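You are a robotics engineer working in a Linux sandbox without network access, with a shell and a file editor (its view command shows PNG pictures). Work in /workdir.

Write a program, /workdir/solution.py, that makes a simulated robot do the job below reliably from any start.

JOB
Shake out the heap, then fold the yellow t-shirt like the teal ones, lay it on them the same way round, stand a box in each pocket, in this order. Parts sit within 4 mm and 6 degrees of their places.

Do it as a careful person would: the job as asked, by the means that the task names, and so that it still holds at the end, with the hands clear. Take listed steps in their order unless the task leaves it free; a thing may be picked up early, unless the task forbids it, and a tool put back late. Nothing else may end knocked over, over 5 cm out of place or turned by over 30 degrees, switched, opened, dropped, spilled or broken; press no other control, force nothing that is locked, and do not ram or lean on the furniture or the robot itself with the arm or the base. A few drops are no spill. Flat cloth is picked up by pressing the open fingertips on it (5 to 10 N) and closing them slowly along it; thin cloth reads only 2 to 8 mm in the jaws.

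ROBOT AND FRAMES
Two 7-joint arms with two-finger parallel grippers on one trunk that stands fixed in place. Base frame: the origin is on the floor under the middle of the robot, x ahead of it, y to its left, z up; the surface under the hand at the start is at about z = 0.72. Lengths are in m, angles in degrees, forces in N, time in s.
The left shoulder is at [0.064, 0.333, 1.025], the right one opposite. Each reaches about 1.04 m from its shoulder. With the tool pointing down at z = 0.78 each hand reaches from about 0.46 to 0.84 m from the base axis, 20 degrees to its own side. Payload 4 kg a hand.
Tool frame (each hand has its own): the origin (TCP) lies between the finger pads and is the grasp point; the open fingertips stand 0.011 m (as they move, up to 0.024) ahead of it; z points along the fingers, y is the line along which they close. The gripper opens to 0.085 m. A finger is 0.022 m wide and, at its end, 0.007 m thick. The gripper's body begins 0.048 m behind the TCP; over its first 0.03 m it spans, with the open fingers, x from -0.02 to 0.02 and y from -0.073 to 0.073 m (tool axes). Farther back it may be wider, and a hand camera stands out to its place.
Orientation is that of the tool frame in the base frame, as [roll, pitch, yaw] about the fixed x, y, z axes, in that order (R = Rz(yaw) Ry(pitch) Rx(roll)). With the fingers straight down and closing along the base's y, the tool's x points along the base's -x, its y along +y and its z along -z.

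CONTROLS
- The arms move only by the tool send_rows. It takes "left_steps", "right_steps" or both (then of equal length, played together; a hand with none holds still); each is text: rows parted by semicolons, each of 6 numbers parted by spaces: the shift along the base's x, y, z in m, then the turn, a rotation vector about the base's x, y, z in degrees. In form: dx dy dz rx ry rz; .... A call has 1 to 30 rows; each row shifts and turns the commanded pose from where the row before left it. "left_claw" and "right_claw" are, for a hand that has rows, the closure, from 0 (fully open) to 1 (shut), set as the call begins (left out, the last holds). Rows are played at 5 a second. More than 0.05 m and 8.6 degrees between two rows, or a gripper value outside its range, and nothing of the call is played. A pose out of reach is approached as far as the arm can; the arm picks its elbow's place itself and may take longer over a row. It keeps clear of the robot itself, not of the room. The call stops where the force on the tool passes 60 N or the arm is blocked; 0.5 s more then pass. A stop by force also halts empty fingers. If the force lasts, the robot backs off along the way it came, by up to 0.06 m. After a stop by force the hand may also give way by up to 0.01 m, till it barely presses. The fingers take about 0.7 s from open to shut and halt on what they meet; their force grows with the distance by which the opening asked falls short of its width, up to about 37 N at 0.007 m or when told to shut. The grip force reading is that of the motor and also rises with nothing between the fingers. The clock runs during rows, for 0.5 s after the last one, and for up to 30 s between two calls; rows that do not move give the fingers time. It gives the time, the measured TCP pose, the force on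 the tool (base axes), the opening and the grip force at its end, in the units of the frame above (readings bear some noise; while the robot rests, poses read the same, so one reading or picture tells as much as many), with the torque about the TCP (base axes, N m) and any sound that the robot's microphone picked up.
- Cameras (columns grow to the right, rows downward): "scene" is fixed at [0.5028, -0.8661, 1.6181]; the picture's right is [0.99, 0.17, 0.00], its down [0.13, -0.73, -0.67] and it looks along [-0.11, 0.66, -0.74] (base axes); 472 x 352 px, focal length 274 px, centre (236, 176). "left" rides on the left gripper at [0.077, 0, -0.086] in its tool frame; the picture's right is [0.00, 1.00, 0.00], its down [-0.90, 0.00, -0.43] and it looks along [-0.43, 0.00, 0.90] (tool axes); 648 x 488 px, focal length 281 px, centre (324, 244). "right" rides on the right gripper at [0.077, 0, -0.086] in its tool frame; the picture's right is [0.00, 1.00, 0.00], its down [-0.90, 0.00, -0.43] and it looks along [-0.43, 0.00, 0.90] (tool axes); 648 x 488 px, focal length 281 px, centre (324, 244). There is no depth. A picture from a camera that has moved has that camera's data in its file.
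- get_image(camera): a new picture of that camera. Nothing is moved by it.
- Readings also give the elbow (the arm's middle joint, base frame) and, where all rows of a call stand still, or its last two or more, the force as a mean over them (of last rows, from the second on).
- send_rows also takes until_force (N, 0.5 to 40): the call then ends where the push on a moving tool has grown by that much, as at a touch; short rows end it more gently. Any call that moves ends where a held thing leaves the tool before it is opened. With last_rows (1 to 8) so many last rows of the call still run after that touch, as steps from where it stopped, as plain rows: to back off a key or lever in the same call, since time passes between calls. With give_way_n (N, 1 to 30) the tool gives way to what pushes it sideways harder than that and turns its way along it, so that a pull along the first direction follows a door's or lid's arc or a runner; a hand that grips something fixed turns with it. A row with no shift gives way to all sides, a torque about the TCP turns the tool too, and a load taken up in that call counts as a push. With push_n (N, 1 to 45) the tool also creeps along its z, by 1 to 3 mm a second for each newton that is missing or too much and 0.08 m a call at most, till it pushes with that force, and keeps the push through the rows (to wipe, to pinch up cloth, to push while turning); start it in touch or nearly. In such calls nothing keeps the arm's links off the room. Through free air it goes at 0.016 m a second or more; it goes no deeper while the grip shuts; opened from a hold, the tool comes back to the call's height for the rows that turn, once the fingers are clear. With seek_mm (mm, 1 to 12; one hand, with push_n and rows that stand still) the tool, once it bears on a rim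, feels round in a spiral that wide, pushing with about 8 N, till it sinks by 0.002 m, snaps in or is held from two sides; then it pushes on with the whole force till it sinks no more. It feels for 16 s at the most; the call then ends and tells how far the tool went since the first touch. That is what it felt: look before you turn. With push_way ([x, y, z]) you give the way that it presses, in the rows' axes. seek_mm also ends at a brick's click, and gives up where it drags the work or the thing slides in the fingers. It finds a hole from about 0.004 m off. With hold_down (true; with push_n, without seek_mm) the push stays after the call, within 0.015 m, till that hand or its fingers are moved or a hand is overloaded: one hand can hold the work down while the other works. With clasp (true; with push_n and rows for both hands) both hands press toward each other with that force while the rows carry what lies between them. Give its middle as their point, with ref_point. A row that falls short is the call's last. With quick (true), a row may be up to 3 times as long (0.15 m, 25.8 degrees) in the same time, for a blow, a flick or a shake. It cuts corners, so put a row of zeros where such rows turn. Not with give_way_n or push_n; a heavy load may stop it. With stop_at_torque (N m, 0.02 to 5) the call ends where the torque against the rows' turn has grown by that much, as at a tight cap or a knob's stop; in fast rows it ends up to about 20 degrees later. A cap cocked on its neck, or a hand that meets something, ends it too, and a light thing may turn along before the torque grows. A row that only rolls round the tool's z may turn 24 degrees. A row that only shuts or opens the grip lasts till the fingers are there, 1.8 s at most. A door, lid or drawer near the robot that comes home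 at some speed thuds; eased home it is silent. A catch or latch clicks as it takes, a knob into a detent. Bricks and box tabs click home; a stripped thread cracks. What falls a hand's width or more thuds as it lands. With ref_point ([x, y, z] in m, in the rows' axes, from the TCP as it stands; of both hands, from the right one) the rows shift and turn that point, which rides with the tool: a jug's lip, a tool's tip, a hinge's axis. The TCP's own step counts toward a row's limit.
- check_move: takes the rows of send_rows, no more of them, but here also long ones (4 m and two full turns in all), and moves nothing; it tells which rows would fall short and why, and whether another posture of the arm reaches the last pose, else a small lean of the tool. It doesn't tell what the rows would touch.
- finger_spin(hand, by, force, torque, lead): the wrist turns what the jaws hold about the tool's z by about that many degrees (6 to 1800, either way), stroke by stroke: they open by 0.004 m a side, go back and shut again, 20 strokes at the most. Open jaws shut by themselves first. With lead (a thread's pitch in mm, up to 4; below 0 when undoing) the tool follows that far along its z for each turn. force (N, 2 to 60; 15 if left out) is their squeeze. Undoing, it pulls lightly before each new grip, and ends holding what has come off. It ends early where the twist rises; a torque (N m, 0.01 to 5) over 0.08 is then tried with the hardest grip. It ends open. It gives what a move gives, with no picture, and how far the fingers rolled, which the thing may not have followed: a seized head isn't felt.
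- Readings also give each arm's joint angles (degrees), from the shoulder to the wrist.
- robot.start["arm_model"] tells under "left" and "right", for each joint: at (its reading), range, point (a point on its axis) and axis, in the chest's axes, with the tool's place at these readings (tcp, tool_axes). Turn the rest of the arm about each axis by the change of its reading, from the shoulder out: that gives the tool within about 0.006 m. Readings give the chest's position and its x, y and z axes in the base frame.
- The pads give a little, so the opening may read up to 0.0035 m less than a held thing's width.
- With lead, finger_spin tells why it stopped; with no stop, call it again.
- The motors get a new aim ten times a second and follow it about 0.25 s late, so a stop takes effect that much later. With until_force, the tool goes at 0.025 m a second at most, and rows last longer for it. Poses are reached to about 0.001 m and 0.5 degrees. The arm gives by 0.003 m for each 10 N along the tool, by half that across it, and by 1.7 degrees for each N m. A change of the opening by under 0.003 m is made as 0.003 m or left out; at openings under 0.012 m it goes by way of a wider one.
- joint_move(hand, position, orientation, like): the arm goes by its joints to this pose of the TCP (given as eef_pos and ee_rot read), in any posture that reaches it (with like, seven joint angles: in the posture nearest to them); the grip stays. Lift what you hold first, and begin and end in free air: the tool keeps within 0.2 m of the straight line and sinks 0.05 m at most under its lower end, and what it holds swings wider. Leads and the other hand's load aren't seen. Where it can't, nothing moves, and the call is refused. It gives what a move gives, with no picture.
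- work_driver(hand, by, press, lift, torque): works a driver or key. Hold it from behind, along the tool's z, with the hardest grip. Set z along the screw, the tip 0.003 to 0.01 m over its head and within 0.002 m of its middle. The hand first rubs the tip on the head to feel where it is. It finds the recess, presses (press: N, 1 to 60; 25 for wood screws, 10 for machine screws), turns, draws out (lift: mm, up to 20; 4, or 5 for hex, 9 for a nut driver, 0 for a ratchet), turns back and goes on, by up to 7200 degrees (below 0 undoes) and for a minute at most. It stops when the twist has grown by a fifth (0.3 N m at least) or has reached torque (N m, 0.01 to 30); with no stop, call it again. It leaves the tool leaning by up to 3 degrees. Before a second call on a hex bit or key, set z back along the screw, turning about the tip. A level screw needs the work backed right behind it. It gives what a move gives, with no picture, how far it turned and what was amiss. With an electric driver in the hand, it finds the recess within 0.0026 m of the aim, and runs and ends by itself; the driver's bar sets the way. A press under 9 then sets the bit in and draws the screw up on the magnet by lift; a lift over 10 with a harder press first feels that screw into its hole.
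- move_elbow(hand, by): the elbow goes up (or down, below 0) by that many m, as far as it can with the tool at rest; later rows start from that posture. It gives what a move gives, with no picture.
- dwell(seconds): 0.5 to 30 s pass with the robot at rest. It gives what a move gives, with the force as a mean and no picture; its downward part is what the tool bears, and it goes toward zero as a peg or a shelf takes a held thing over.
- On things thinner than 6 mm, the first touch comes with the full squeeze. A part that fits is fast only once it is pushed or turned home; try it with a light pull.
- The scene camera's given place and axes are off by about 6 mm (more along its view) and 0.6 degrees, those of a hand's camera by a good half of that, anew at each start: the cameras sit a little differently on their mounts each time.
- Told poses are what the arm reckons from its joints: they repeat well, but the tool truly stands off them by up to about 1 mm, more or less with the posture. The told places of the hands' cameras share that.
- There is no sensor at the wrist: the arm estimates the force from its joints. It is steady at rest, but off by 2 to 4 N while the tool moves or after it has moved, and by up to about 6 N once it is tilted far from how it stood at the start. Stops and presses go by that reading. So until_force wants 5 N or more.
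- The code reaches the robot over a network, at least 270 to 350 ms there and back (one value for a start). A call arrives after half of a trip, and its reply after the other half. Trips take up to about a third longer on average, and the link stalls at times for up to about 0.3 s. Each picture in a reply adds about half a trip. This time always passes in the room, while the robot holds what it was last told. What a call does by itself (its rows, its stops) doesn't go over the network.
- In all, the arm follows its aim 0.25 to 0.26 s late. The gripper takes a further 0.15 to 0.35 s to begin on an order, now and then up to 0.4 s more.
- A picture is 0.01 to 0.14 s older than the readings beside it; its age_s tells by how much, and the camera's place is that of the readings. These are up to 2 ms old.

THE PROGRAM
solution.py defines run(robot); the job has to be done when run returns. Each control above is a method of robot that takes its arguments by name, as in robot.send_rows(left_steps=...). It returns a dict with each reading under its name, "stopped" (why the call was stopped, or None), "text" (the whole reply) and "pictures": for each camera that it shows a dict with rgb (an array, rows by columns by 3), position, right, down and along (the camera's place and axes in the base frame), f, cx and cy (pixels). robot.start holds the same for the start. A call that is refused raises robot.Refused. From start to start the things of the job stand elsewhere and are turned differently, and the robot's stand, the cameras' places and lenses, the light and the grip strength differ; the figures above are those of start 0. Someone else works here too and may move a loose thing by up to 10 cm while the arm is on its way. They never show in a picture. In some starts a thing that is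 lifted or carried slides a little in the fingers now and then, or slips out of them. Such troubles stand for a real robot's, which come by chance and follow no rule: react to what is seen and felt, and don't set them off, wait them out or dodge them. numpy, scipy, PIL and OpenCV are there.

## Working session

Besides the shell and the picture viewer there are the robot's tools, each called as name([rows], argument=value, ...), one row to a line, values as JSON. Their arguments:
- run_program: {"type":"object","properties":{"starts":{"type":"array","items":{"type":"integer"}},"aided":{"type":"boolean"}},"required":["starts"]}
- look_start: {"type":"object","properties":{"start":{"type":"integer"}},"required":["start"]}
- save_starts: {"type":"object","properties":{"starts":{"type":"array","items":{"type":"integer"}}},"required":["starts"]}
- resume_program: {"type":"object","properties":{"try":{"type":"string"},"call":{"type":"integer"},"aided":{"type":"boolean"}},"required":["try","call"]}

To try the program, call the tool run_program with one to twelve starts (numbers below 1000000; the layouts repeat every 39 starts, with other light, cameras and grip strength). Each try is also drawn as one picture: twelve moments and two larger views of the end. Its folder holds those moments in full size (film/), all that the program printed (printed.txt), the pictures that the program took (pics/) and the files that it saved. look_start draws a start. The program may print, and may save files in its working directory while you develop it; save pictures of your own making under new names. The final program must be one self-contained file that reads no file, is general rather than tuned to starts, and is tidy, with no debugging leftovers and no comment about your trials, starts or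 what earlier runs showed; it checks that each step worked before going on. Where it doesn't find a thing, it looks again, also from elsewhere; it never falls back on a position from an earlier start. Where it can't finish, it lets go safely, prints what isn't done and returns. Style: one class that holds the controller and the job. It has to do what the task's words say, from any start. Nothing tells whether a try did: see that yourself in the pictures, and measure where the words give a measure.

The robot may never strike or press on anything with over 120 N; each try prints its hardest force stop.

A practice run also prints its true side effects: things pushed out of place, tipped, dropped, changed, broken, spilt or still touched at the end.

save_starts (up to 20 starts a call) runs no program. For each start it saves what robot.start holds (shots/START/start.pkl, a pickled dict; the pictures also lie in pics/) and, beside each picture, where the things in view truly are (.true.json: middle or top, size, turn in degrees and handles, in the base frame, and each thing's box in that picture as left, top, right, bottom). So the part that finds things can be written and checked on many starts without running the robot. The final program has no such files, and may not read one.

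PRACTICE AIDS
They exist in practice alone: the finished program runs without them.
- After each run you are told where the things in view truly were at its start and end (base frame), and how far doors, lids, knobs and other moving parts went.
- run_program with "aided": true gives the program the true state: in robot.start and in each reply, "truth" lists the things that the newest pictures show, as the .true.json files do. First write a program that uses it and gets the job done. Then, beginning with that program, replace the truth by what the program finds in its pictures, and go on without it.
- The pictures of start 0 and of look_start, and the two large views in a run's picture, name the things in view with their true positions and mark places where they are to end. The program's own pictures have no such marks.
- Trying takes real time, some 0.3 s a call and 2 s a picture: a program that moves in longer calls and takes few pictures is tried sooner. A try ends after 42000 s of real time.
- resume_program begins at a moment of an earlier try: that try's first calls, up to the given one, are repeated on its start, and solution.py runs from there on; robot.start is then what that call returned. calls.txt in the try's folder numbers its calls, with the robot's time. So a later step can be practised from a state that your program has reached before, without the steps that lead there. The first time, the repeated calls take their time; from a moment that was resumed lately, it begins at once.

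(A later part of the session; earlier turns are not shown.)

```bash
cd /workdir/dev/src; cat a_core.py
```

```text
"""Shake out and fold the yellow t-shirt, lay it on the teal pile, stand a box in each pocket."""
from itertools import product
from types import SimpleNamespace

import cv2
import numpy as np
from scipy import ndimage
from scipy.optimize import least_squares
from scipy.spatial.transform import Rotation

HANDS = ("left", "right")
SIDE = {"left": 1, "right": -1}
OTHER = {"left": "right", "right": "left"}
X, Y, Z = np.eye(3)
TABLE = 0.72

# The robot
SHOULDER = {h: np.array([0.062, 0.332 * SIDE[h], 1.025]) for h in HANDS}
UPPER_ARM, FOREARM, WRIST = 0.4208, 0.3143, 0.3095
CAMERA = np.array([0.077, 0.0, -0.086])
MAX_OPENING = 0.085
TIP = 0.022                 # from the TCP to the ends of nearly shut fingers
FLICK = np.array([-0.04, 0, 0.08, 0, 0, 0])
MOUNT_SPREAD = np.array([0.004] * 3 + [0.005] * 3 + [0.015])
CLEAR_ROWS = 285            # below this row a hand camera sees its own fingers

# The shirt
BODY_LENGTH = 0.426
NECK_LINE = np.array([(0, -0.011), (0.025, -0.009), (0.051, 0), (0.094, -0.024), (0.131, -0.04)])
FOLD_LINE = 0.101           # from the shirt's middle to where its sides are turned over
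FOLDED = np.array([0.225, 0.19])    # length and width of a folded shirt
PILE_TOP = TABLE + 0.046

# The boxes (width, depth, height) and the block of pockets (across it, toward the pile)
BOX, BOX_ROUNDING = np.array([0.048, 0.034, 0.062]), 0.001
POCKET, BLOCK = np.array([0.0506, 0.0365, 0]), np.array([0.25, 0.12, 0])
POCKETS = np.array([(-0.08, 0, 0), (-0.04, 0.057, 0), (0, 0, 0), (0.04, 0.057, 0), (0.08, 0, 0)])
BLOCK_MIDDLE = np.array([0, 0.028, 0])
POCKET_DEPTH, POCKET_RIM = 0.022, TABLE + 0.026
SEATED_TOP = POCKET_RIM - POCKET_DEPTH + BOX[2]
HOVER = POCKET_DEPTH + 0.014        # how far over its place a box is lined up with it
CLEAR_HEIGHT = TABLE + 0.16         # of the TCP, over all that stands on the tray
SQUEEZE = 0.0045            # by this much the jaws are asked to close on a box, which is easily crushed


class Job:
    """The controller of both arms, the seeing, and the steps of the job."""

    class Failed(Exception):
        """A step did not do what it should."""

    def __init__(self, robot):
        self.robot = robot
        self.now = dict(robot.start)
        self.pile = self.collar = self.block = self.first_block = None
        self.gripping = self.shaken = False
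        self.chance = np.random.default_rng(0)
        self.mount = {"left": np.zeros(7), "right": np.zeros(7), "scene": np.zeros(7)}

    # ------------------------------------------------------------------ geometry

    @staticmethod
    def way(azimuth):
        return np.array([np.cos(np.radians(azimuth)), np.sin(np.radians(azimuth)), 0.0])

    @staticmethod
    def azimuth(v):
        return np.degrees(np.arctan2(v[1], v[0]))

    @staticmethod
    def unit(v):
        return v / np.linalg.norm(v)

    @staticmethod
    def wrap(angle, period=360):
        return (angle + period / 2) % period - period / 2

    @staticmethod
    def at(point, z):
        return np.array([point[0], point[1], z])

    @staticmethod
    def raised(pose, height):
        return pose + np.r_[height * Z, 0, 0, 0]

    @staticmethod
    def slant(toward, angle):
        """The direction that leans from straight down toward a level direction."""
        return np.sin(np.radians(angle)) * toward - np.cos(np.radians(angle)) * Z

    @staticmethod
    def frame(angles):
        """Tool axes for (yaw, tilt, lean). The jaws close along yaw + 90 degrees; tilt lifts
        that line out of the level, and lean swings the fingertips about it, toward yaw."""
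        return Rotation.from_euler("ZXY", np.asarray(angles) * [1, 1, -1], degrees=True).as_matrix() * [-1, 1, -1]

    @staticmethod
    def as_pose(tcp, axes):
        """The TCP and the tool's axes as x, y, z, yaw, tilt, lean."""
        angles = np.arctan2([-axes[0, 1], axes[2, 1], -axes[2, 0]], [axes[1, 1], np.hypot(*axes[:2, 1]), -axes[2, 2]])
        return np.r_[tcp, np.degrees(angles)]

    @staticmethod
    def finger_drop(axes, opening):
        """How far the lowest corner of the fingertips lies under the TCP."""
        ahead = 0.0235 - 0.0125 * (opening / MAX_OPENING) ** 2.6
        return -axes[..., 2, 2] * ahead + abs(axes[..., 2, 0]) * 0.011 + abs(axes[..., 2, 1]) * (opening / 2 + 0.004)

    @staticmethod
    def posture(hand, tcp, axes):
        """Shoulder-to-wrist distance, wrist bend and wrist roll with the elbow up."""
        def dot(a, b):
            return (a * b).sum(-1, keepdims=True)

        along = axes[..., 2]
        arm = tcp - WRIST * along - SHOULDER[hand]
        distance = np.linalg.norm(arm, axis=-1, keepdims=True)
        out = arm / distance
        up = Z - out * out[..., 2:]
        up /= np.linalg.norm(up, axis=-1, keepdims=True) + 1e-9
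        span = np.clip(distance, 0.15, UPPER_ARM + FOREARM - 1e-4)
        foot = (UPPER_ARM ** 2 - FOREARM ** 2 + span ** 2) / (2 * span)
        fore = (out * (span - foot) - up * np.sqrt(UPPER_ARM ** 2 - foot ** 2)) / FOREARM
        bend = np.degrees(np.arccos(np.clip(dot(fore, along), -1, 1)))
        roll = np.arctan2(-dot(fore, axes[..., 1]), dot(fore, axes[..., 0])) * (bend > 32)
        twist = np.arctan2(-dot(out * [1, 1, 0], axes[..., 1]), dot(np.cross(out, Z), axes[..., 1]))
        roll = np.degrees(np.where(abs(roll) > abs(twist), roll, twist))
        return distance[..., 0], bend[..., 0], roll[..., 0]

    def strain(self, hand, tcp, axes):
        """Zero where the arm reaches the pose with room to spare, clear of the table, of the
        robot's trunk and of the tall things that stand behind the tray and to its right."""
        distance, bend, roll = self.posture(hand, tcp, axes)
        camera, wrist = tcp + axes @ CAMERA, tcp - WRIST * axes[..., 2]
        excess = [1000 * (distance - 0.708), 1000 * (0.262 - distance), 3 * (bend - 108), abs(roll) - 160,
                  1000 * (TABLE + 0.052 - camera[..., 2]), 1000 * np.minimum(0.24 - wrist[..., 0], 1.2 - wrist[..., 2])]
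        if self.pile is not None:
            for point in (camera, wrist):
                excess.append(1000 * ((point - self.pile - [0.165, 0.3, 0.06]) * [1, -1, 1]).min(-1))
                excess.append(1000 * (self.pile[1] - 0.44 - point[..., 1]))
        return sum(np.maximum(e, 0) for e in excess)

    def fit(self, hand, place, wish, yaw, level=False):
        """The pose with the fingertips at place that leans from the wished finger direction no more than
        the arm's reach demands, and its cost. With level, the jaws keep the wish's own tilt if they can."""
        tilt, lean = (g.ravel() for g in np.meshgrid(np.arange(-60, 61, 3.0), np.arange(-66, 67, 3.0)))
        angles = np.c_[np.full_like(tilt, yaw), tilt, lean]
        axes = self.frame(angles)
        tcp = place - TIP * axes[..., 2]
        tcp[:, 2] = place[2] + self.finger_drop(axes, 0)
        cost = np.degrees(np.arccos(np.clip(axes[..., 2] @ self.unit(wish), -1, 1))) + 100 * self.strain(hand, tcp, axes)
        if level:
            cost += 30 * abs(tilt - 3 * round(np.degrees(np.arcsin(self.unit(wish) @ self.way(yaw + 90))) / 3))
        k = np.argmin(cost)
        return np.r_[tcp[k], angles[k]], cost[k] + 0.05 * abs(self.posture(hand, tcp[k], axes[k])[2])

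    def plan(self, hand, points, closing, slack=0, camera=None, flip=False):
        """Poses that take the fingertips through points of (place, wished finger direction[, turn]).
        The jaws close along the azimuth `closing`, give or take `slack`; `camera` is its better side.
        Where the cloth is flipped, jaws that begin askew end askew the other way."""
        options = []
        for offset in np.arange(-slack, slack + 1, 15.0):
            for yaw in (closing + offset - 90, closing + offset + 90):
                yaws = np.linspace(yaw, yaw - 2 * offset * flip, len(points))
                poses, costs = zip(*(self.fit(hand, place, wish, yaws[i] + sum(turn), level=i == 0)
                                     for i, (place, wish, *turn) in enumerate(points)))
                wrong_side = camera is not None and self.way(yaw) @ camera > 0
                between = np.linspace(poses[:-1] or poses, poses[1:] or poses, 6)
                strain = self.strain(hand, between[..., :3], self.frame(between[..., 3:].reshape(-1, 3)).reshape(6, -1, 3, 3))
                options.append((np.mean(costs) + 2 * strain.max() + 0.5 * abs(offset) + 300 * wrong_side, list(poses)))
        return min(options, key=lambda option: option[0])[1]

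    def view_pose(self, hand, target, distance, slope=12):
        """The pose from which the hand's camera sees the target in the clear part of its picture."""
        options = []
        for more in range(-18, 40, 3):
            heading = self.azimuth(target - SHOULDER[hand]) * np.clip(more / 9, 0, 1)
            angles = np.array([heading + 180, 0, -(slope + more + 10)])
            axes = self.frame(angles)
            tcp = target - distance * self.slant(self.way(heading), slope + more) - axes @ CAMERA
            options.append((100 * self.strain(hand, tcp, axes) + abs(more), np.r_[tcp, angles]))
        return min(options, key=lambda option: option[0])[1]

    # ------------------------------------------------------------------ moving

    def pose(self, hand):
        """The hand's pose as x, y, z, yaw, tilt, lean."""
        axes = Rotation.from_euler("xyz", self.now[hand + "_ee_rot"], degrees=True).as_matrix()
        return self.as_pose(self.now[hand + "_eef_pos"], axes)

    def shifted(self, hand, shift):
        return self.pose(hand) + np.r_[shift, 0, 0, 0]

    def eased(self, hand, shift, pose=None):
        """A pose, or the hand's own, shifted and leaning a little where the arm would otherwise run out of reach."""
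        pose = (self.pose(hand) if pose is None else pose) + np.r_[shift, 0, 0, 0]
        axes = self.frame(pose[3:])
        if self.strain(hand, pose[:3], axes) < 8:
            return pose
        place = self.at(pose[:3] + TIP * axes[:, 2], pose[2] - self.finger_drop(axes, 0))
        return self.fit(hand, place, axes[:, 2], pose[3])[0]

    def fingertips(self, hand):
        pose = self.pose(hand)
        return pose[:3] + TIP * self.frame(pose[3:])[:, 2]

    def gap(self, hand):
        return self.now[hand + "_finger_gap"]

    def unwound(self, hand, pose):
        """The same pose with its yaw within the wrist's one turn."""
        pose = np.array(pose, float)
        wrist = pose[:3] - WRIST * self.frame(pose[3:])[:, 2]
        neutral = 180 + np.clip(self.azimuth(wrist - SHOULDER[hand]), -100, 100)
        pose[3] = neutral + self.wrap(pose[3] - neutral)
        return pose

    def send(self, rows, openings=None, **options):
        """Plays rows of any number. Returns why they were stopped, or None."""
        claws = {h + "_claw": float(np.clip(1 - w / MAX_OPENING, 0, 1)) for h, w in (openings or {}).items()}
        for first in range(0, len(next(iter(rows.values()))), 30):
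            steps = {h + "_steps": ";".join(" ".join(f"{v:.5f}" for v in row) for row in r[first:first + 30])
                     for h, r in rows.items()}
            self.now.update(self.robot.send_rows(**steps, **claws, **options))
            if self.now["stopped"]:
                break
        return self.now["stopped"]

    def move(self, ways, openings=None, step=0.045, rest=0, **options):
        """Takes the hands through their lists of poses together, in straight lines."""
        tracks = {h: [self.unwound(h, self.pose(h))] for h in ways}
        for goals in zip(*ways.values()):
            legs = {h: (tracks[h][-1], self.unwound(h, goal)) for h, goal in zip(ways, goals)}
            count = int(max(max(np.linalg.norm((b - a)[:3]) / step, self.turn_bound(b - a) / 8.2)
                            for a, b in legs.values())) + 1
            for h, (a, b) in legs.items():
                tracks[h] += [a + (b - a) * (i + 1) / count for i in range(count)]
        rows = {}
        for h, track in tracks.items():
            track = np.array(track + track[-1:] * rest)
            turned = Rotation.from_matrix(self.frame(track[:, 3:]))
            rows[h] = np.c_[np.diff(track[:, :3], axis=0), (turned[1:] * turned[:-1].inv()).as_rotvec(degrees=True)]
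        return self.send(rows, openings, **options)

    @staticmethod
    def turn_bound(change):
        """No turn that changes yaw, tilt and lean by this much is larger."""
        yaw, tilt, lean = abs(change[3:])
        return np.hypot(tilt, yaw + lean)

    def go(self, ways, openings=None, **options):
        """A move that has to get through. Cloth that comes away from open fingers does not end it."""
        stopped = self.move(ways, openings, **options)
        if stopped and "left the tool" in stopped and not (self.gripping or any(self.holds(h) for h in ways)):
            stopped = self.move({h: way[-1:] for h, way in ways.items()}, openings, **options)
        if stopped:
            raise self.Failed(f"a move was stopped: {stopped}")

    def jaws(self, openings, rows=1):
        self.send({h: np.zeros((rows, 6)) for h in openings}, openings)

    def swing_to(self, hand, pose):
        """Goes to a pose by the joints, ending with the elbow up and the wrist unwound."""
        axes = self.frame(pose[3:])
        _, bend, roll = self.posture(hand, pose[:3], axes)
        heading = self.azimuth(pose[:3] - WRIST * axes[:, 2] - SHOULDER[hand])
        like = [-SIDE[hand] * heading, 35, 0, 80, 0, bend, SIDE[hand] * roll]
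        try:
            self.now.update(self.robot.joint_move(
                hand=hand, position=pose[:3].tolist(), like=[float(v) for v in like],
                orientation=Rotation.from_matrix(axes).as_euler("xyz", degrees=True).tolist()))
        except self.robot.Refused:
            self.go({hand: [pose]})

    def stand(self, poses):
        """Takes empty hands to poses in free air, and puts right a wrist or an elbow that has turned over."""
        self.move({h: [pose] for h, pose in poses.items()}, dict.fromkeys(poses, MAX_OPENING))
        for h, pose in poses.items():
            joints = self.wrap(np.array(self.now[h + "_joint angles"]))
            if max(abs(joints[[2, 4]])) > 60 or joints[5] < 0 or np.linalg.norm((self.pose(h) - pose)[:3]) > 0.02:
                print("reset", h, joints.round())
                self.swing_to(h, pose)

    # ------------------------------------------------------------------ seeing

    def picture(self, camera):
        """A new picture, with its colours measured against the pale table."""
        picture = SimpleNamespace(**self.robot.get_image(camera=camera)["pictures"][camera])
        return self.remounted(self.balanced(picture), self.mount[camera])

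    @staticmethod
    def balanced(picture):
        for name in ("position", "right", "down", "along"):
            setattr(picture, name, np.array(getattr(picture, name), float))
        colour = cv2.GaussianBlur(np.asarray(picture.rgb, np.float32), (0, 0), 0.7) + 4
        sample = colour[:CLEAR_ROWS:4, ::4].reshape(-1, 3)
        pale = (sample.max(1) < 1.35 * sample.min(1)) & (sample.mean(1) >= np.percentile(sample.mean(1), 60))
        picture.colour = colour / np.median(sample[pale] if pale.any() else sample, axis=0)
        red, green, blue = cv2.split(picture.colour)
        redness = np.maximum(red - green - 0.5 * abs(green - blue), 0)
        orange = ndimage.binary_fill_holes(redness > 0.1)
        inner = ndimage.binary_erosion(orange, iterations=2)
        border = ndimage.distance_transform_edt(inner, return_distances=False, return_indices=True)
        picture.unprinted = np.where(inner, ndimage.maximum_filter(redness, 3)[tuple(border)], redness)
        picture.brightness, picture.redness, picture.orange = green, redness, np.float32(orange)
        picture.glare = np.float32((green > 1.12) | (colour[..., 0] > 252))
        return picture

    @staticmethod
    def remounted(picture, change):
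        """The picture with its camera shifted (m) and turned (rad) in its own axes, and its lens rescaled."""
        axes = np.c_[picture.right, picture.down, picture.along]
        moved = SimpleNamespace(**vars(picture))
        moved.position = picture.position + axes @ change[:3]
        moved.right, moved.down, moved.along = (axes @ Rotation.from_rotvec(change[3:6]).as_matrix()).T
        moved.f = picture.f * (1 + change[6])
        return moved

    @staticmethod
    def project(picture, points):
        """Columns and rows at which points appear."""
        ray = points - picture.position
        depth = np.maximum(ray @ picture.along, 1e-3)
        return np.stack([ray @ picture.right / depth * picture.f + picture.cx - 0.5,
                         ray @ picture.down / depth * picture.f + picture.cy - 0.5], -1)

    def sample(self, picture, points):
        """The colours at a grid of points; black outside the picture."""
        pixels = self.project(picture, points).astype(np.float32)
        return cv2.remap(picture.colour, pixels[..., 0], pixels[..., 1], cv2.INTER_LINEAR)

    def top_view(self, picture, centre, half, cell=0.002):
        """The picture as seen from straight above, on the level of centre: (points, colours)."""
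        ticks = np.arange(-half, half, cell)
        points = centre + ticks[:, None, None] * X + ticks[None, :, None] * Y
        return points, self.sample(picture, points)

    @staticmethod
    def is_yellow(c):
        return (c[..., 2] < 0.62 * c[..., 1]) & (c[..., 0] > 1.03 * c[..., 1]) & (c[..., 0] < 1.45 * c[..., 1])

    @staticmethod
    def is_teal(c):
        return (c[..., 0] < 0.62 * c[..., 1]) & (abs(c[..., 2] - 1.05 * c[..., 1]) < 0.13 * c[..., 1])

    def patch(self, picture, test, centre, half=0.5, least=0.008):
        """The largest patch of a colour on the level of centre, or None."""
        cell = 0.002
        points, colour = self.top_view(picture, centre, half, cell)
        mask = ndimage.binary_opening(ndimage.binary_closing(test(colour), iterations=2), iterations=1)
        labels, count = ndimage.label(ndimage.binary_fill_holes(mask))
        if count == 0:
            return None
        mask = labels == 1 + np.argmax(np.bincount(labels.ravel())[1:])
        if mask.sum() * cell ** 2 < least:
            return None
        rim = cv2.findContours(mask.astype(np.uint8), cv2.RETR_EXTERNAL, cv2.CHAIN_APPROX_NONE)[0][0][:, 0]
        outline = self.resampled(points[rim[:, 1], rim[:, 0]], cell)
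        pixels = self.project(picture, outline)
        whole = pixels.min() > 5 and pixels[:, 0].max() < 2 * picture.cx - 5 and pixels[:, 1].max() < CLEAR_ROWS + 5
        return SimpleNamespace(points=points[mask], colour=colour[mask], outline=outline, whole=whole,
                               centre=points[mask].mean(0), area=mask.sum() * cell ** 2)

    @staticmethod
    def resampled(outline, spacing):
        """A closed outline, smoothed, anticlockwise, with evenly spaced points."""
        outline = ndimage.gaussian_filter1d(outline, 1.0, axis=0, mode="wrap")
        if np.cross(outline, np.roll(outline, -1, axis=0))[:, 2].sum() < 0:
            outline = outline[::-1]
        closed = np.vstack([outline, outline[:1]])
        run = np.r_[0, np.cumsum(np.linalg.norm(np.diff(closed, axis=0), axis=1))]
        ticks = np.arange(0, run[-1], spacing)
        return np.stack([np.interp(ticks, run, closed[:, k]) for k in range(3)], -1)

    @staticmethod
    def corners(patch, arm=0.024, bluntest=140):
        """The outline's outward corners: where, how sharp, and which way is inward."""
        outline, k = patch.outline, int(arm / 0.002)
        back, ahead = np.roll(outline, k, axis=0) - outline, np.roll(outline, -k, axis=0) - outline
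        angle = np.degrees(np.arctan2(np.cross(ahead, back)[:, 2], (ahead * back).sum(1))) % 360
        peaks = (angle <= ndimage.minimum_filter1d(angle, 2 * k + 1, mode="wrap")) & (angle < bluntest)
        inward = (back + ahead) / (np.linalg.norm(back + ahead, axis=1, keepdims=True) + 1e-9)
        return [SimpleNamespace(index=i, place=outline[i], angle=angle[i], inward=inward[i])
                for i in np.flatnonzero(peaks)]

    def find_hem(self, shirt):
        """The shirt's frame from its hem, a straight edge between two straight sides, or None."""
        outline, hems = np.vstack([shirt.outline] * 3), []
        for a, b, side in product(*[self.corners(shirt, arm=0.04, bluntest=135)] * 2, (90, 45)):
            i = a.index + len(shirt.outline)
            j = i + (b.index - a.index) % len(shirt.outline)
            if not 0.22 < np.linalg.norm(b.place - a.place) < 0.345 or j - i > 190:
                continue
            edges = [self.fit_line(e) for e in (outline[i - side:i - 15], outline[i + 20:j - 20], outline[j + 15:j + side])]
            first, hem, second = edges
            if max(abs(first.way @ hem.way), abs(second.way @ hem.way)) > 0.45 or first.way @ second.way > -0.88:
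                continue
            ends = [self.crossing(first, hem), self.crossing(second, hem)]
            rough = max(e.rough for e in edges)
            if rough < 0.008 and 0.265 < np.linalg.norm(ends[1] - ends[0]) < 0.35:
                up = self.unit(second.way - first.way)
                hems.append(SimpleNamespace(
                    ends=ends, origin=np.mean(ends, axis=0), up=up, across=np.cross(Z, up), skew=abs(up @ hem.way),
                    missing=max(np.linalg.norm(outline - end, axis=1).min() for end in ends), doubt=rough - 0.0002 * side))
        return min(hems, key=lambda hem: hem.doubt, default=None)

    def find_neck(self, shirt):
        """The shirt's frame from its neckline, a hollow between two sloping shoulders, or None."""
        tips, count = self.corners(shirt, arm=0.016, bluntest=155), len(shirt.outline)
        necks = []
        for a, b in zip(tips, tips[1:] + tips[:1]):
            run = (b.index - a.index) % count
            if not 0.082 < np.linalg.norm(b.place - a.place) < 0.118 or run > 64:
                continue
            across = self.unit(b.place - a.place)
            neck = SimpleNamespace(origin=(a.place + b.place) / 2, across=across, up=np.cross(across, Z),
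                                   line=shirt.outline[(a.index + np.arange(-70, run + 71)) % count])
            u, v = self.local(neck.line[50:-50], neck)
            misfit = v - np.interp(abs(u), *NECK_LINE.T)
            neck.rough = np.std(misfit - np.polyfit(u, misfit, 1)[0] * u)
            if neck.rough < 0.006 and v[len(v) // 2] < -0.004 and abs(self.local(shirt.centre, neck)[0]) < 0.05:
                necks.append(neck)
        return min(necks, key=lambda n: n.rough, default=None)

    @staticmethod
    def fit_line(points):
        middle = points.mean(0)
        way = np.linalg.svd(points - middle, full_matrices=False)[2][0]
        way = way * np.sign(way @ (points[-1] - points[0]))
        return SimpleNamespace(middle=middle, way=way, rough=abs((points - middle) @ np.cross(Z, way)).max())

    @staticmethod
    def crossing(a, b):
        normal = np.cross(Z, b.way)
        return a.middle + a.way * ((b.middle - a.middle) @ normal) / (a.way @ normal)

    @staticmethod
    def local(points, frame):
        """Points as (across, up) in the shirt's frame."""
        return (points - frame.origin) @ frame.across, (points - frame.origin) @ frame.up

    def body_cover(self, shirt, hem):
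        """The share of a flat shirt's body that the patch covers, on its poorer side."""
        u, v = self.local(shirt.points, hem)
        inside = (abs(u) < 0.15) & (v > 0.01) & (v < np.minimum(0.41, 0.44 - 0.4 * abs(u)))
        whole = 0.075 * 0.40 + 0.075 * 0.385
        return min((inside & (u * side > 0)).sum() for side in (1, -1)) * 0.002 ** 2 / whole

    def print_share(self, shirt, frame, low, high):
        """The share of a band down the shirt's middle that is printed rather than plain."""
        u, v = self.local(shirt.points, frame)
        band = shirt.colour[(abs(u) < 0.06) & (v > low) & (v < high)]
        if len(band) == 0:
            return 0.0
        blueness = band[:, 2] / band[:, 1]
        return float(np.mean(blueness > np.median(blueness) + 0.1))
```

```bash
cd /workdir/dev/src; cat b_cloth.py
```

```text
    # ------------------------------------------------------------------ looking about

    def look(self, target, offset, yaw=180, hand="right"):
        """A picture of the target by a hand's camera, from about that offset and at about that yaw.
        No two looks are from quite the same place, so that glare never hides a thing for long."""
        offset = offset + np.r_[self.chance.uniform(-0.02, 0.02, 2), 0]
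        grids = np.meshgrid(np.arange(30, 331, 15.0), np.arange(-45, 46, 5.0), np.arange(-60, 46, 5.0), [0, 0.04, 0.08, 0.14])
        *angles, drawn = (g.ravel() for g in grids)
        angles = np.transpose(angles)
        axes = self.frame(angles)
        camera = target + offset + drawn[:, None] * self.unit(self.at(SHOULDER[hand] + 0.45 * X - target, 0) + 1e-6)
        ray = ((target - camera)[:, None] @ axes)[:, 0]
        down, across = np.degrees(np.arctan2(ray[:, :2], ray[:, 2:])).T
        tcp = camera - axes @ CAMERA
        cost = (10 * self.strain(hand, tcp, axes) + abs(down + 8) + 0.4 * abs(across) + 300 * drawn
                + 0.15 * abs(angles[:, 0] - yaw) + 0.2 * np.hypot(angles[:, 1], angles[:, 2]))
        self.stand({hand: np.c_[tcp, angles][np.argmin(cost)]})
        return self.picture(hand)

    def table_views(self):
        return [self.look(self.area + [0.03, y, 0], np.array([x, side, height]), yaw, "left")
                for y, x, side, height, yaw in ((0.2, -0.14, 0, 0.52, 180), (0.03, -0.06, 0.1, 0.42, 270),
                                                (-0.05, -0.06, 0.05, 0.42, 90), (-0.15, -0.14, 0.08, 0.52, 180))]

    def find_pile(self, near, distance):
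        """Finds the teal pile's middle, and the way that its collars point, away from the print."""
        for shift in (0 * X, 0.12 * X, -0.1 * X, 0.22 * Y, -0.22 * Y):
            self.stand({"right": self.view_pose("right", near + shift, distance, 6)})
            pile = self.patch(self.picture("right"), self.is_teal, self.at(near, PILE_TOP - 0.008), half=0.7, least=0.02)
            if pile and pile.whole:
                badge = pile.points[pile.colour[:, 0] > pile.colour[:, 1]]
                pile = self.rectangle(pile, pile.centre - badge.mean(0) if len(badge) > 30 else X)
                self.pile, self.collar = self.at(pile.origin, PILE_TOP), pile.up
                self.note(f"pile {self.pile.round(3)} {self.azimuth(pile.up):.1f} {pile.length:.3f} {pile.width:.3f}")
                return
        raise self.Failed("the teal pile is not to be seen")

    def survey(self):
        """Finds the pile, and from it the clear table on its left where the shirt is worked."""
        ahead = np.array([0.54, SHOULDER["right"][1], TABLE])
        self.swing_to("left", self.view_pose("left", ahead * [1, -1, 1], 0.6))
        self.swing_to("right", self.view_pose("right", ahead, 0.6, 6))
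        self.find_pile(ahead, 0.6)
        front = self.pile[0] - 0.255
        self.near = float(np.clip(0.31, front + 0.005, front + 0.04))
        self.area = np.array([self.near + 0.22, np.clip(0.2, self.pile[1] + 0.41, self.pile[1] + 0.45), TABLE])

    def parked(self, hand):
        if hand == "right":
            return self.view_pose(hand, self.pile, 0.42, 6)
        place = np.array([0.42, self.area[1] + 0.42, 1.05])
        return self.plan(hand, [(place, -Z)], self.azimuth(place - SHOULDER[hand]) + 90)[0]

    def see_shirt(self):
        """The shirt from above. Looks where it should be, then round about, and centres it."""
        spots = [self.area + shift for shift in (0 * X, 0.15 * X + 0.25 * Y, -0.1 * X + 0.25 * Y, -0.45 * Y)]
        for _ in range(7):
            spot = spots.pop(0)
            hand = "left" if spot[1] > self.pile[1] + 0.2 else "right"
            self.stand({hand: self.view_pose(hand, spot, 0.58), OTHER[hand]: self.parked(OTHER[hand])})
            shirt = self.patch(self.picture(hand), self.is_yellow, spot + 0.003 * Z, half=0.7)
            if shirt and shirt.whole and np.linalg.norm(shirt.centre - spot) < 0.16:
                return shirt
            if shirt:
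                spots.insert(0, self.at(shirt.centre, TABLE))
            if not spots:
                break
        raise self.Failed("the yellow shirt is not to be seen")

    # ------------------------------------------------------------------ handling cloth

    def pinch(self, plans, inward, opening=0.035, level=TABLE):
        """Presses the open fingertips on the cloth at each plan's first pose and shuts them.
        Over the tray, where the cloth may lie at any height, the hand feels its way down."""
        hands = list(plans)
        for attempt in range(3):
            poses, openings = {}, dict.fromkeys(hands, opening)
            for h in hands:
                poses[h] = plans[h][0] + np.r_[0.006 * attempt * inward[h], 0, 0, 0]
                poses[h][2] = level + 0.0015 - 0.0008 * attempt + self.finger_drop(self.frame(poses[h][3:]), opening)
            if attempt:
                self.jaws(openings)
            if min(abs(pose[1] - self.pile[1]) for pose in poses.values()) < 0.14:
                self.go({h: [self.raised(poses[h], 0.11)] for h in hands}, openings)
                self.move({h: [poses[h]] for h in hands}, step=0.005, until_force=7)
            else:
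                above = {h: np.clip((self.pose(h) - poses[h])[2], 0.02, 0.08) for h in hands}
                self.go({h: [self.raised(poses[h], z) for z in (above[h], 0.01, 0.003, 0)] for h in hands}, openings)
            self.note("press")
            self.jaws(dict.fromkeys(hands, 0))
            self.move({h: [self.shifted(h, 0.012 * Z)] for h in hands}, rest=1)
            self.note("pinched")
            hands = [h for h in hands if not self.holds(h)]
            if not hands:
                return
        raise self.Failed("the fingers did not catch the cloth")

    def holds(self, hand):
        return 0.0011 < self.gap(hand) < 0.028

    def carry(self, ways, **options):
        self.go(ways, **options)
        if not all(self.holds(h) for h in ways):
            raise self.Failed("the cloth slipped from the fingers")

    def release(self, strokes, rise=0.004, clear=0.12):
        """Opens, strokes each edge down the given way, and rises."""
        self.jaws(dict.fromkeys(strokes, 0.03))
        self.go({h: [self.eased(h, stroke + z * Z) for z in (rise, clear / 2, clear)] for h, stroke in strokes.items()},
                step=0.03)

    def shake(self, hands):
        """Flicks what hangs from the hands up and down, and lets it come to rest."""
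        rows = np.outer([1, 0, -1, 0] * 2 + [0] * 3, FLICK)
        if self.send(dict.fromkeys(hands, rows), quick=True) or not all(self.holds(h) for h in hands):
            raise self.Failed("the cloth slipped from the fingers")

    def stretch(self):
        """Draws the hands apart till the cloth between them is taut."""
        self.move({h: [self.shifted(h, 0.03 * SIDE[h] * Y)] for h in HANDS}, step=0.005, until_force=5)
        self.note("stretch")
        self.carry({h: [self.shifted(h, -0.003 * SIDE[h] * Y)] for h in HANDS})

    def hang_and_drag(self, tip):
        """Lifts the shirt by one tip with the left hand, shakes it, and draws it out leftward along the table."""
        grasp = self.at(tip.place + 0.022 * tip.inward, TABLE)
        line = [(-0.23, 1.23), (-0.20, 1.15), (0.15, 0.80), (0.225, TABLE + 0.015)]
        points = [(grasp, -Z), (self.at(0.75 * grasp + 0.25 * self.area, 1.05), -Z), (self.at(self.area - 0.04 * X, 1.33), -Z)]
        points += [(self.at(self.area + y * Y, z), -Z) for y, z in line]
        plan = self.plan("left", points, self.azimuth(tip.inward) + 90, slack=45)
        if grasp[1] < self.pile[1] + 0.2:
            self.stand({"right": self.view_pose("right", self.pile - [0.06, 0.32, 0], 0.42, 6)})
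        self.pinch({"left": plan}, {"left": tip.inward})
        self.carry({"left": [plan[1], plan[2] - FLICK]})
        self.shake(["left"])
        self.shaken = True
        self.carry({"left": plan[3:]}, step=0.04)
        self.release({"left": 0.01 * Y})

    def hang(self, grasps, height):
        """Lifts the shirt by two (place, inward) grasps at the table's near side, stretches it and shakes it."""
        grasps = dict(zip(HANDS, sorted(grasps, key=lambda grasp: -grasp[0][1])))
        left, right = (grasps[h][0] for h in HANDS)
        span = np.linalg.norm(left - right) - 0.01
        turn = np.clip(90 - self.azimuth(left - right), -60, 60)
        line = [((left + right)[0] / 4 + self.near / 2, 0.65 * height), (self.near - 0.02 + FLICK[0], height + FLICK[2])]
        plans = {}
        for h in HANDS:
            points = [(np.array([x, self.area[1] + SIDE[h] * span / 2, TABLE + z]), -Z, turn) for x, z in line]
            plans[h] = self.plan(h, [(self.at(grasps[h][0], TABLE), -Z)] + points, -turn, slack=30, camera=SIDE[h] * Y)
        self.pinch(plans, {h: grasps[h][1] for h in HANDS})
        self.carry({h: [plans[h][1], plans[h][2] - FLICK] for h in HANDS})
        self.stretch()
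        self.shake(HANDS)
        self.note("hanging")

    def lay(self, line, step=0.04):
        """Takes both hands along a line of (x from the near side, height over the table)."""
        self.carry({h: [self.fit(h, np.array([self.near + x, self.fingertips(h)[1], TABLE + z]), -Z, self.pose(h)[3])[0]
                        for x, z in line] for h in HANDS}, step=step)

    # ------------------------------------------------------------------ shaking out

    def best_tip(self, shirt, hem, face_up):
        """The tip to lift the shirt by: the wearer's left sleeve if that can be told. Else, of the first heap,
        a far corner that sticks out, and later a near one, which has hung lowest and so is a single layer."""
        def merit(tip):
            beyond_reach = 0.01 * max(self.fit("left", self.at(tip.place, TABLE), -Z, 180)[1] - 45, 0)
            if hem:
                return tip.place @ (0.4 * hem.up + (-hem.across if face_up else hem.across)) - beyond_reach
            sharp = 0.0004 * (80 - max(tip.angle, 80))
            if self.shaken:
                return sharp - tip.place[0] + self.chance.uniform(0, 0.05) - beyond_reach
            return sharp + np.linalg.norm(tip.place - shirt.centre) + 0.12 * tip.place[0]

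        return max(self.tips(shirt), key=merit)

    def tips(self, shirt):
        sharp = self.corners(shirt)
        return sharp if len(sharp) > 1 else self.corners(shirt, bluntest=179)

    def lay_by_ends(self, shirt, way):
        """Hangs the shirt by its outermost tip one way and by the tip opposite that, which should be the
        sleeves, and lays it down away from the robot. The hands back up as they land, so that the collar,
        which hangs over, comes to lie outward."""
        tips = self.tips(shirt)
        first = max(tips, key=lambda t: t.place @ way)
        second = max(tips, key=lambda t: np.linalg.norm(t.place - first.place) - 0.27 * way[1] * t.place[0])
        self.hang([(t.place + 0.02 * t.inward, t.inward) for t in (first, second)], 0.40)
        self.lay([(-0.06, 0.33), (0.17, 0.11), (0.24, 0.09)])
        self.lay([(0.24, 0.085), (0.235, 0.06), (0.205, 0.012), (0.25, 0.012)], step=0.025)
        self.release(dict.fromkeys(HANDS, 0 * X))

    def lay_by_hem(self, hem):
        """Hangs the shirt by the hem's corners, so that any tuck falls out, and lays it down toward the robot."""
        inward = [self.unit(self.unit(hem.origin - end) + hem.up) for end in hem.ends]
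        self.hang([(end + 0.026 * way, way) for end, way in zip(hem.ends, inward)], 0.47)
        self.lay([(0.37, 0.47), (0.4, 0.42), (0.1, 0.06), (0.035, 0.012)])
        self.release(dict.fromkeys(HANDS, -0.025 * X))

    def draw_by_shoulders(self, shirt, neck):
        """Draws the shoulders away from the hem, low over the table, till no pleat is left."""
        body = shirt.points[shirt.points[:, 0] < shirt.points[:, 0].min() + 0.15]
        x = max(body[:, 0].min(), self.near - 0.01) + BODY_LENGTH - 0.031
        plans, inward = {}, {}
        for h, i in zip(HANDS, (len(neck.line) - 33, 32)):
            inward[h] = np.cross(Z, self.unit(neck.line[i + 8] - neck.line[i - 8]))
            grasp = self.at(neck.line[i] + 0.016 * inward[h], TABLE)
            goal = np.array([x, body[:, 1].mean() + 0.113 * SIDE[h], TABLE])
            points = [(grasp, -Z), (0.7 * grasp + 0.3 * goal + 0.035 * Z, -Z), (0.1 * grasp + 0.9 * goal + 0.025 * Z, -Z),
                      (goal + 0.012 * Z, self.slant(-X, 15))]
            plans[h] = self.plan(h, points, 0, slack=30, camera=SIDE[h] * Y)
        self.pinch(plans, inward)
        self.carry({h: plans[h][1:] for h in HANDS}, step=0.025)
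        self.note("drawn")
        self.release(dict.fromkeys(HANDS, 0.025 * X))

    def flat_frame(self, shirt, hem, neck):
        """The shirt's frame if its body lies open and square from the hem to the collar, else None."""
        up = self.unit(neck.origin - hem.origin) if neck else hem.up
        frame = SimpleNamespace(origin=hem.origin, up=up, across=np.cross(Z, up))
        lack = max(BODY_LENGTH + np.interp(abs(u), *NECK_LINE.T) - self.end(shirt, frame, 1, u, 0.005)
                   for u in np.linspace(-0.12, 0.12, 9))
        self.note(f"flat lack={lack:.3f} bent={up @ hem.across:.3f}")
        square = hem.missing < 0.02 and hem.skew < 0.1 and abs(up @ hem.across) < 0.07
        return frame if square and lack < 0.018 and self.body_cover(shirt, hem) > 0.94 else None

    def shake_out(self):
        """Works the shirt till it lies flat on its face, collar away. Returns it, and its frame."""
        done = ["", ""]
        for _ in range(self.v.get("turns", 24)):
            shirt = self.see_shirt()
            hem = self.find_hem(shirt)
            neck = self.find_neck(shirt) if hem else None
            is_open = hem and self.body_cover(shirt, hem) > 0.88
            face_up = is_open and self.print_share(shirt, hem, 0.15, 0.35) > 0.02
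            promising = self.shaken and hem and hem.up[0] > 0.8 and not face_up
            self.note(f"state {done[2:]} area={shirt.area:.3f} up={face_up} " + (f"neck={neck.rough:.4f} " if neck else "") + (f"miss={hem.missing:.3f} skew={hem.skew:.2f} cover={self.body_cover(shirt, hem):.3f} reach={self.local(shirt.outline, hem)[0].min():.3f} {self.local(shirt.outline, hem)[0].max():.3f}" if hem else ""))
            try:
                if promising and is_open and (frame := self.flat_frame(shirt, hem, neck)):
                    return shirt, frame
                if promising and neck and done[-1] == "ends" and self.v["shoulders"]:
                    done.append("shoulders")
                    self.draw_by_shoulders(shirt, neck)
                elif promising and done[-2:] != ["hem", "hem"]:
                    done.append("hem")
                    self.lay_by_hem(hem)
                elif done[-1] == "drag" or done[-2:] == ["drag", "ends"] and not hem and shirt.area > 0.06:
                    done.append("ends")
                    self.lay_by_ends(shirt, Y if done[-2] == "drag" else -X)
                else:
                    done.append("drag")
                    self.hang_and_drag(self.best_tip(shirt, hem, face_up))
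            except self.Failed as trouble:
                print(trouble)
                self.let_go()
                done.append("failed")
        raise self.Failed("the shirt would not lie flat")

    def let_go(self):
        """Lowers whatever cloth is still held onto the clear table, opens and rises."""
        holding = [h for h in HANDS if self.holds(h)]
        empty = [h for h in HANDS if h not in holding]
        if empty:
            self.move({h: [self.eased(h, 0.05 * Z), self.parked(h)] for h in empty})
        if holding:
            middle = np.mean([self.fingertips(h) for h in holding], axis=0)
            if middle[2] > TABLE + 0.08:
                shift = self.at(self.area - middle, 0)
                self.move({h: [self.eased(h, shift), self.eased(h, shift + (TABLE + 0.08 - middle[2]) * Z)]
                           for h in holding})
            self.jaws(dict.fromkeys(holding, 0.04))
            self.move({h: [self.eased(h, 0.12 * Z)] for h in holding})

    # ------------------------------------------------------------------ folding

    def arc(self, grasp, landing, height, lean, side_lean=0 * X):
        """Fingertip points that turn a flap over from grasp to landing."""
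        back = self.unit(self.at(grasp - landing, 0))
        points = []
        for share in np.linspace(0, 1, 9):
            place = grasp + (landing - grasp) * (1 - np.cos(np.pi * share)) / 2 + height * np.sin(np.pi * share) * Z
            points.append((place, self.unit(self.slant(back, lean * share) + side_lean)))
        return points

    def edge(self, shirt, frame, side, v, band=0.012):
        """How far the outline reaches to one side at the height v."""
        us, vs = self.local(shirt.outline, frame)
        there = abs(vs - v) < band
        if not there.any():
            raise self.Failed("the shirt is not where it was")
        return (side * us[there]).max()

    def end(self, shirt, frame, sign, u, band=0.012):
        """The height v to which the outline reaches toward the collar (sign 1) or the other way (-1), at u."""
        return sign * self.edge(shirt, SimpleNamespace(origin=frame.origin, up=frame.across, across=frame.up), sign, u, band)

    def middle(self, shirt, frame, v):
        return (self.edge(shirt, frame, 1, v) - self.edge(shirt, frame, -1, v)) / 2

    def profile(self, shirt, frame):
        us, vs = self.local(shirt.outline, frame)
        ticks = np.arange(vs.min() + 0.02, vs.max() - 0.01, 0.045)
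        self.note(f"v {vs.min():.3f} {vs.max():.3f} u+ {[int(1000 * self.edge(shirt, frame, 1, v)) for v in ticks]} u- {[int(1000 * self.edge(shirt, frame, -1, v)) for v in ticks]}")

    def fold_side(self, shirt, frame, side):
        """Turns one side over by its hem corner and its sleeve. Returns the shirt as it then lies, and its
        frame taken anew from the crease."""
        outward = side * frame.across
        us, vs = self.local(shirt.outline, frame)
        sleeve = min(vs[np.argmax(side * us + 0.35 * vs - 9 * (vs < 0.22))] - 0.008, 0.35)
        arcs = []
        for v, line, lands in ((sleeve, FOLD_LINE + 0.002, 0.018 - 0.002 * side), (0.028, FOLD_LINE - 0.004, 0.012)):
            u = self.edge(shirt, frame, side, v, 0.004) - 0.014
            base = self.at(frame.origin + v * frame.up, TABLE)
            arcs.append(self.arc(base + u * outward, base + (2 * line - u + 0.012) * outward + lands * Z,
                                 0.75 * (u - line), 45))
        far, near = HANDS[::side]
        plans = {h: self.plan(h, points, self.azimuth(outward), slack=45, camera=X, flip=True)
                 for h, points in zip((far, near), arcs)}
        self.go({far: [self.eased(far, 0.2 * Z, plans[far][0])] * 2,
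                 near: [self.eased(near, shift, plans[near][0]) for shift in (0.07 * Z - 0.16 * outward, 0.02 * Z)]})
        self.pinch(plans, dict.fromkeys(HANDS, -outward))
        self.carry({h: plan[1:] for h, plan in plans.items()})
        self.release(dict.fromkeys(HANDS, -0.025 * outward), clear=0.05)
        self.stand({"right": self.parked("right")})
        shirt = self.see_shirt()
        self.profile(shirt, frame)
        crease = self.fit_line(np.array([frame.origin + v * frame.up + self.edge(shirt, frame, side, v) * outward
                                         for v in np.arange(0.03, 0.38, 0.03)]))
        if crease.rough > 0.012 or abs((crease.middle - frame.origin) @ outward - FOLD_LINE) > 0.035:
            raise self.Failed("the side did not fold straight")
        across = np.cross(Z, crease.way)
        frame = SimpleNamespace(origin=crease.middle - side * FOLD_LINE * across, up=crease.way, across=across)
        frame.origin += self.end(shirt, frame, -1, 0, 0.03) * frame.up
        return shirt, frame

    def fold_half(self, shirt, frame):
        """Turns the collar end over till it lies just beyond the hem. Returns how far the hem, which is
        then hidden, lies from the crease, and the folded shirt's frame."""
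        opening, inset, beyond, low, stroke, rise, height = self.v["half"]
        plans = {}
        for h in HANDS:
            u, hem_u = (self.middle(shirt, frame, v) + out * SIDE[h] for v, out in ((0.34, 0.072), (0.04, 0.075)))
            grasp = frame.origin + u * frame.across + (self.end(shirt, frame, 1, u, 0.003) - inset) * frame.up
            landing = frame.origin + hem_u * frame.across + (inset + opening / 2 - beyond) * frame.up
            points = self.arc(self.at(grasp, TABLE), self.at(landing, TABLE + low), height, 20, -0.1 * SIDE[h] * Y)
            plans[h] = self.plan(h, points, self.azimuth(frame.up), slack=45, camera=SIDE[h] * Y, flip=True)
        self.pinch(plans, dict.fromkeys(HANDS, -frame.up), opening, level=TABLE + 0.001)
        self.carry({h: plan[1:] for h, plan in plans.items()})
        self.note("half")
        self.release(dict.fromkeys(HANDS, -stroke * frame.up), rise=rise)
        shirt = self.see_shirt()
        self.profile(shirt, frame)
        return self.end(shirt, frame, 1, 0, 0.06), self.packet(shirt, -frame.up)

    def rectangle(self, patch, up):
        """The smallest rectangle round a patch, as a frame at its middle that points about the way of up."""
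        middle, sizes, angle = cv2.minAreaRect(patch.outline[:, :2].astype(np.float32))
        quarters = round((self.azimuth(up) - angle) / 90)
        up = self.way(angle + 90 * quarters)
        return SimpleNamespace(origin=self.at(middle, patch.centre[2]), up=up, across=np.cross(Z, up),
                               length=sizes[quarters % 2], width=sizes[1 - quarters % 2], filled=patch.area / np.prod(sizes))

    def packet(self, shirt, up):
        """The frame of the folded shirt, which has to be square and of the pile's size, with its print on top."""
        packet = self.rectangle(shirt, up)
        self.note(f"packet {packet.origin.round(3)} {self.azimuth(packet.up):.0f} L={packet.length:.3f} W={packet.width:.3f} filled={packet.filled:.2f} print={self.print_share(shirt, packet, -0.1, 0):.3f}")
        if (abs(packet.length - FOLDED[0]) > 0.021 or abs(packet.width - FOLDED[1]) > 0.021 or packet.filled < 0.86
                or self.print_share(shirt, packet, -0.1, 0) < 0.02):
            raise self.Failed("the shirt is not folded neatly")
        return packet

    # ------------------------------------------------------------------ laying the shirt on the pile

    def turn_round(self, packet):
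        """Presses the open fingertips on the folded shirt and turns it on the table till it lies as the
        teal ones do, where both hands reach it well."""
        turn = self.wrap(self.azimuth(self.collar) - self.azimuth(packet.up))
        start = self.at(packet.origin, TABLE)
        end = np.array([self.near + 0.13, np.clip(0, self.pile[1] + 0.33, self.area[1]), TABLE])
        hand = "left" if start[1] > 0 else "right"
        options = []
        for way in (turn, turn - 360 * np.sign(turn)):
            for yaw in range(0, 360, 15):
                poses = [np.r_[start + (end - start) * share, yaw + way * share, 0, 0] for share in np.linspace(0, 1, 7)]
                poses = np.array([self.unwound(hand, pose) for pose in poses])
                roll = self.posture(hand, poses[:, :3], self.frame(poses[:, 3:]))[2]
                options.append((abs(way) + abs(roll).max() + 999 * (abs(np.diff(poses[:, 3])).max() > 90), poses))
        poses = min(options, key=lambda option: option[0])[1]
        poses[:, 2] += self.finger_drop(self.frame(poses[0, 3:]), MAX_OPENING) + 0.005
        self.stand({OTHER[hand]: self.parked(OTHER[hand]), hand: self.raised(poses[0], 0.1)})
        self.go({hand: [self.raised(poses[0], 0.025), poses[0]]}, step=0.02)
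        self.note(f"spin {self.now[hand + '_wrist_force']}")
        self.go({hand: poses[1:]})
        self.go({hand: [self.eased(hand, 0.12 * Z)]})

    def lay_on_pile(self, hem):
        """Lifts the folded shirt by both shoulders, all layers together, and lays it out over the pile
        from its crease. The fingers end pointing outward, so that the collar is not tucked under."""
        shirt = self.see_shirt()
        packet = self.packet(shirt, self.collar)
        self.find_pile(self.pile, 0.42)
        opening, inset, low, stroke, rise, lean, extra, back = self.v["lay"]
        turn = self.wrap(self.azimuth(self.collar) - self.azimuth(packet.up))
        if abs(turn) > 30:
            raise self.Failed("the shirt did not turn round")
        crease = self.end(shirt, packet, -1, 0, 0.06)
        middle = self.middle(shirt, packet, 0.04)
        plans = {}
        for h in HANDS:
            u, splay = 0.07 * SIDE[h], -0.1 * SIDE[h] * Y
            v = min(self.end(shirt, packet, 1, middle + u, 0.006), crease + hem) - inset - opening / 2
            hang = v - opening / 2 - crease
            grasp = self.at(packet.origin + (middle + u) * packet.across + v * packet.up, TABLE)
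            foot = self.pile - packet.length / 2 * self.collar + u * np.cross(Z, self.collar)
            points = [(grasp, splay - Z), (grasp - 0.3 * hang * packet.up + 0.6 * hang * Z, splay - Z),
                      (self.at(grasp - 0.6 * hang * packet.up, PILE_TOP + hang + 0.06), splay - Z)]
            for x, z, share in ((back, hang + 0.06, 0), (back, hang + 0.012, 0), (back + 0.5 * hang, 0.7 * hang, 0.4),
                                (back + 0.87 * hang, 0.42 * hang, 1), (back + hang + extra, low + back, 1), (hang + extra, low, 1)):
                points.append((foot + x * self.collar + z * Z, splay + self.slant(self.collar, lean * share), turn))
            plans[h] = self.plan(h, points, self.azimuth(packet.up), slack=30, camera=SIDE[h] * Y)
        self.pinch(plans, dict.fromkeys(HANDS, -packet.up), opening=opening, level=TABLE + 0.002)
        self.carry({h: plans[h][1:4] for h in HANDS}, step=0.035, rest=4)
        self.carry({h: plans[h][4:] for h in HANDS}, step=0.025)
        self.note("laid")
        self.release(dict.fromkeys(HANDS, stroke * self.collar), rise=rise)

    def lies_on_pile(self, tolerance):
        """Whether the shirt lies folded on the pile, edge over edge."""
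        self.stand({"left": self.parked("left"), "right": self.parked("right")})
        shirt = self.patch(self.picture("right"), self.is_yellow, self.pile + 0.018 * Z, half=0.4)
        if shirt is None:
            return False
        us, vs = self.local(shirt.outline, SimpleNamespace(origin=self.pile, up=self.collar, across=np.cross(Z, self.collar)))
        off = np.array([vs.max(), -vs.min(), us.max(), -us.min()]) - np.repeat(FOLDED, 2) / 2
        packet = self.rectangle(shirt, self.collar)
        self.note(f"on pile {(off * 1e3).round()} turn {self.azimuth(packet.up):.0f} L={packet.length:.3f} W={packet.width:.3f} filled={packet.filled:.2f}")
        self.show()
        return (abs(off).max() < tolerance and abs([packet.length, packet.width] - FOLDED).max() < tolerance + 0.003
                and packet.filled > 0.85 and packet.up @ self.collar > np.cos(np.radians(300 * tolerance)))

    def fold_and_lay(self):
        """Shakes the shirt out, folds it and lays it on the pile. Begins again if that comes out untidy."""
        for _ in range(self.v.get("rounds", 5)):
            shirt, frame = self.shake_out()
            try:
                self.profile(shirt, frame)
                for side in (1, -1):
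                    shirt, frame = self.fold_side(shirt, frame, side)
                hem, packet = self.fold_half(shirt, frame)
                self.turn_round(packet)
                self.lay_on_pile(hem)
                if self.lies_on_pile(0.018):
                    return
                print("the shirt does not lie neatly on the pile")
            except self.Failed as trouble:
                print(trouble)
                self.let_go()
        raise self.Failed("the shirt could not be folded and laid neatly")

    def show(self):
        self.go({"left": [self.fit("left", self.pile + [0, 0.24, 0.06], self.slant(-Y, 63), 90)[0]]})
        self.picture("left")
        self.go({"left": [self.parked("left")]})
```

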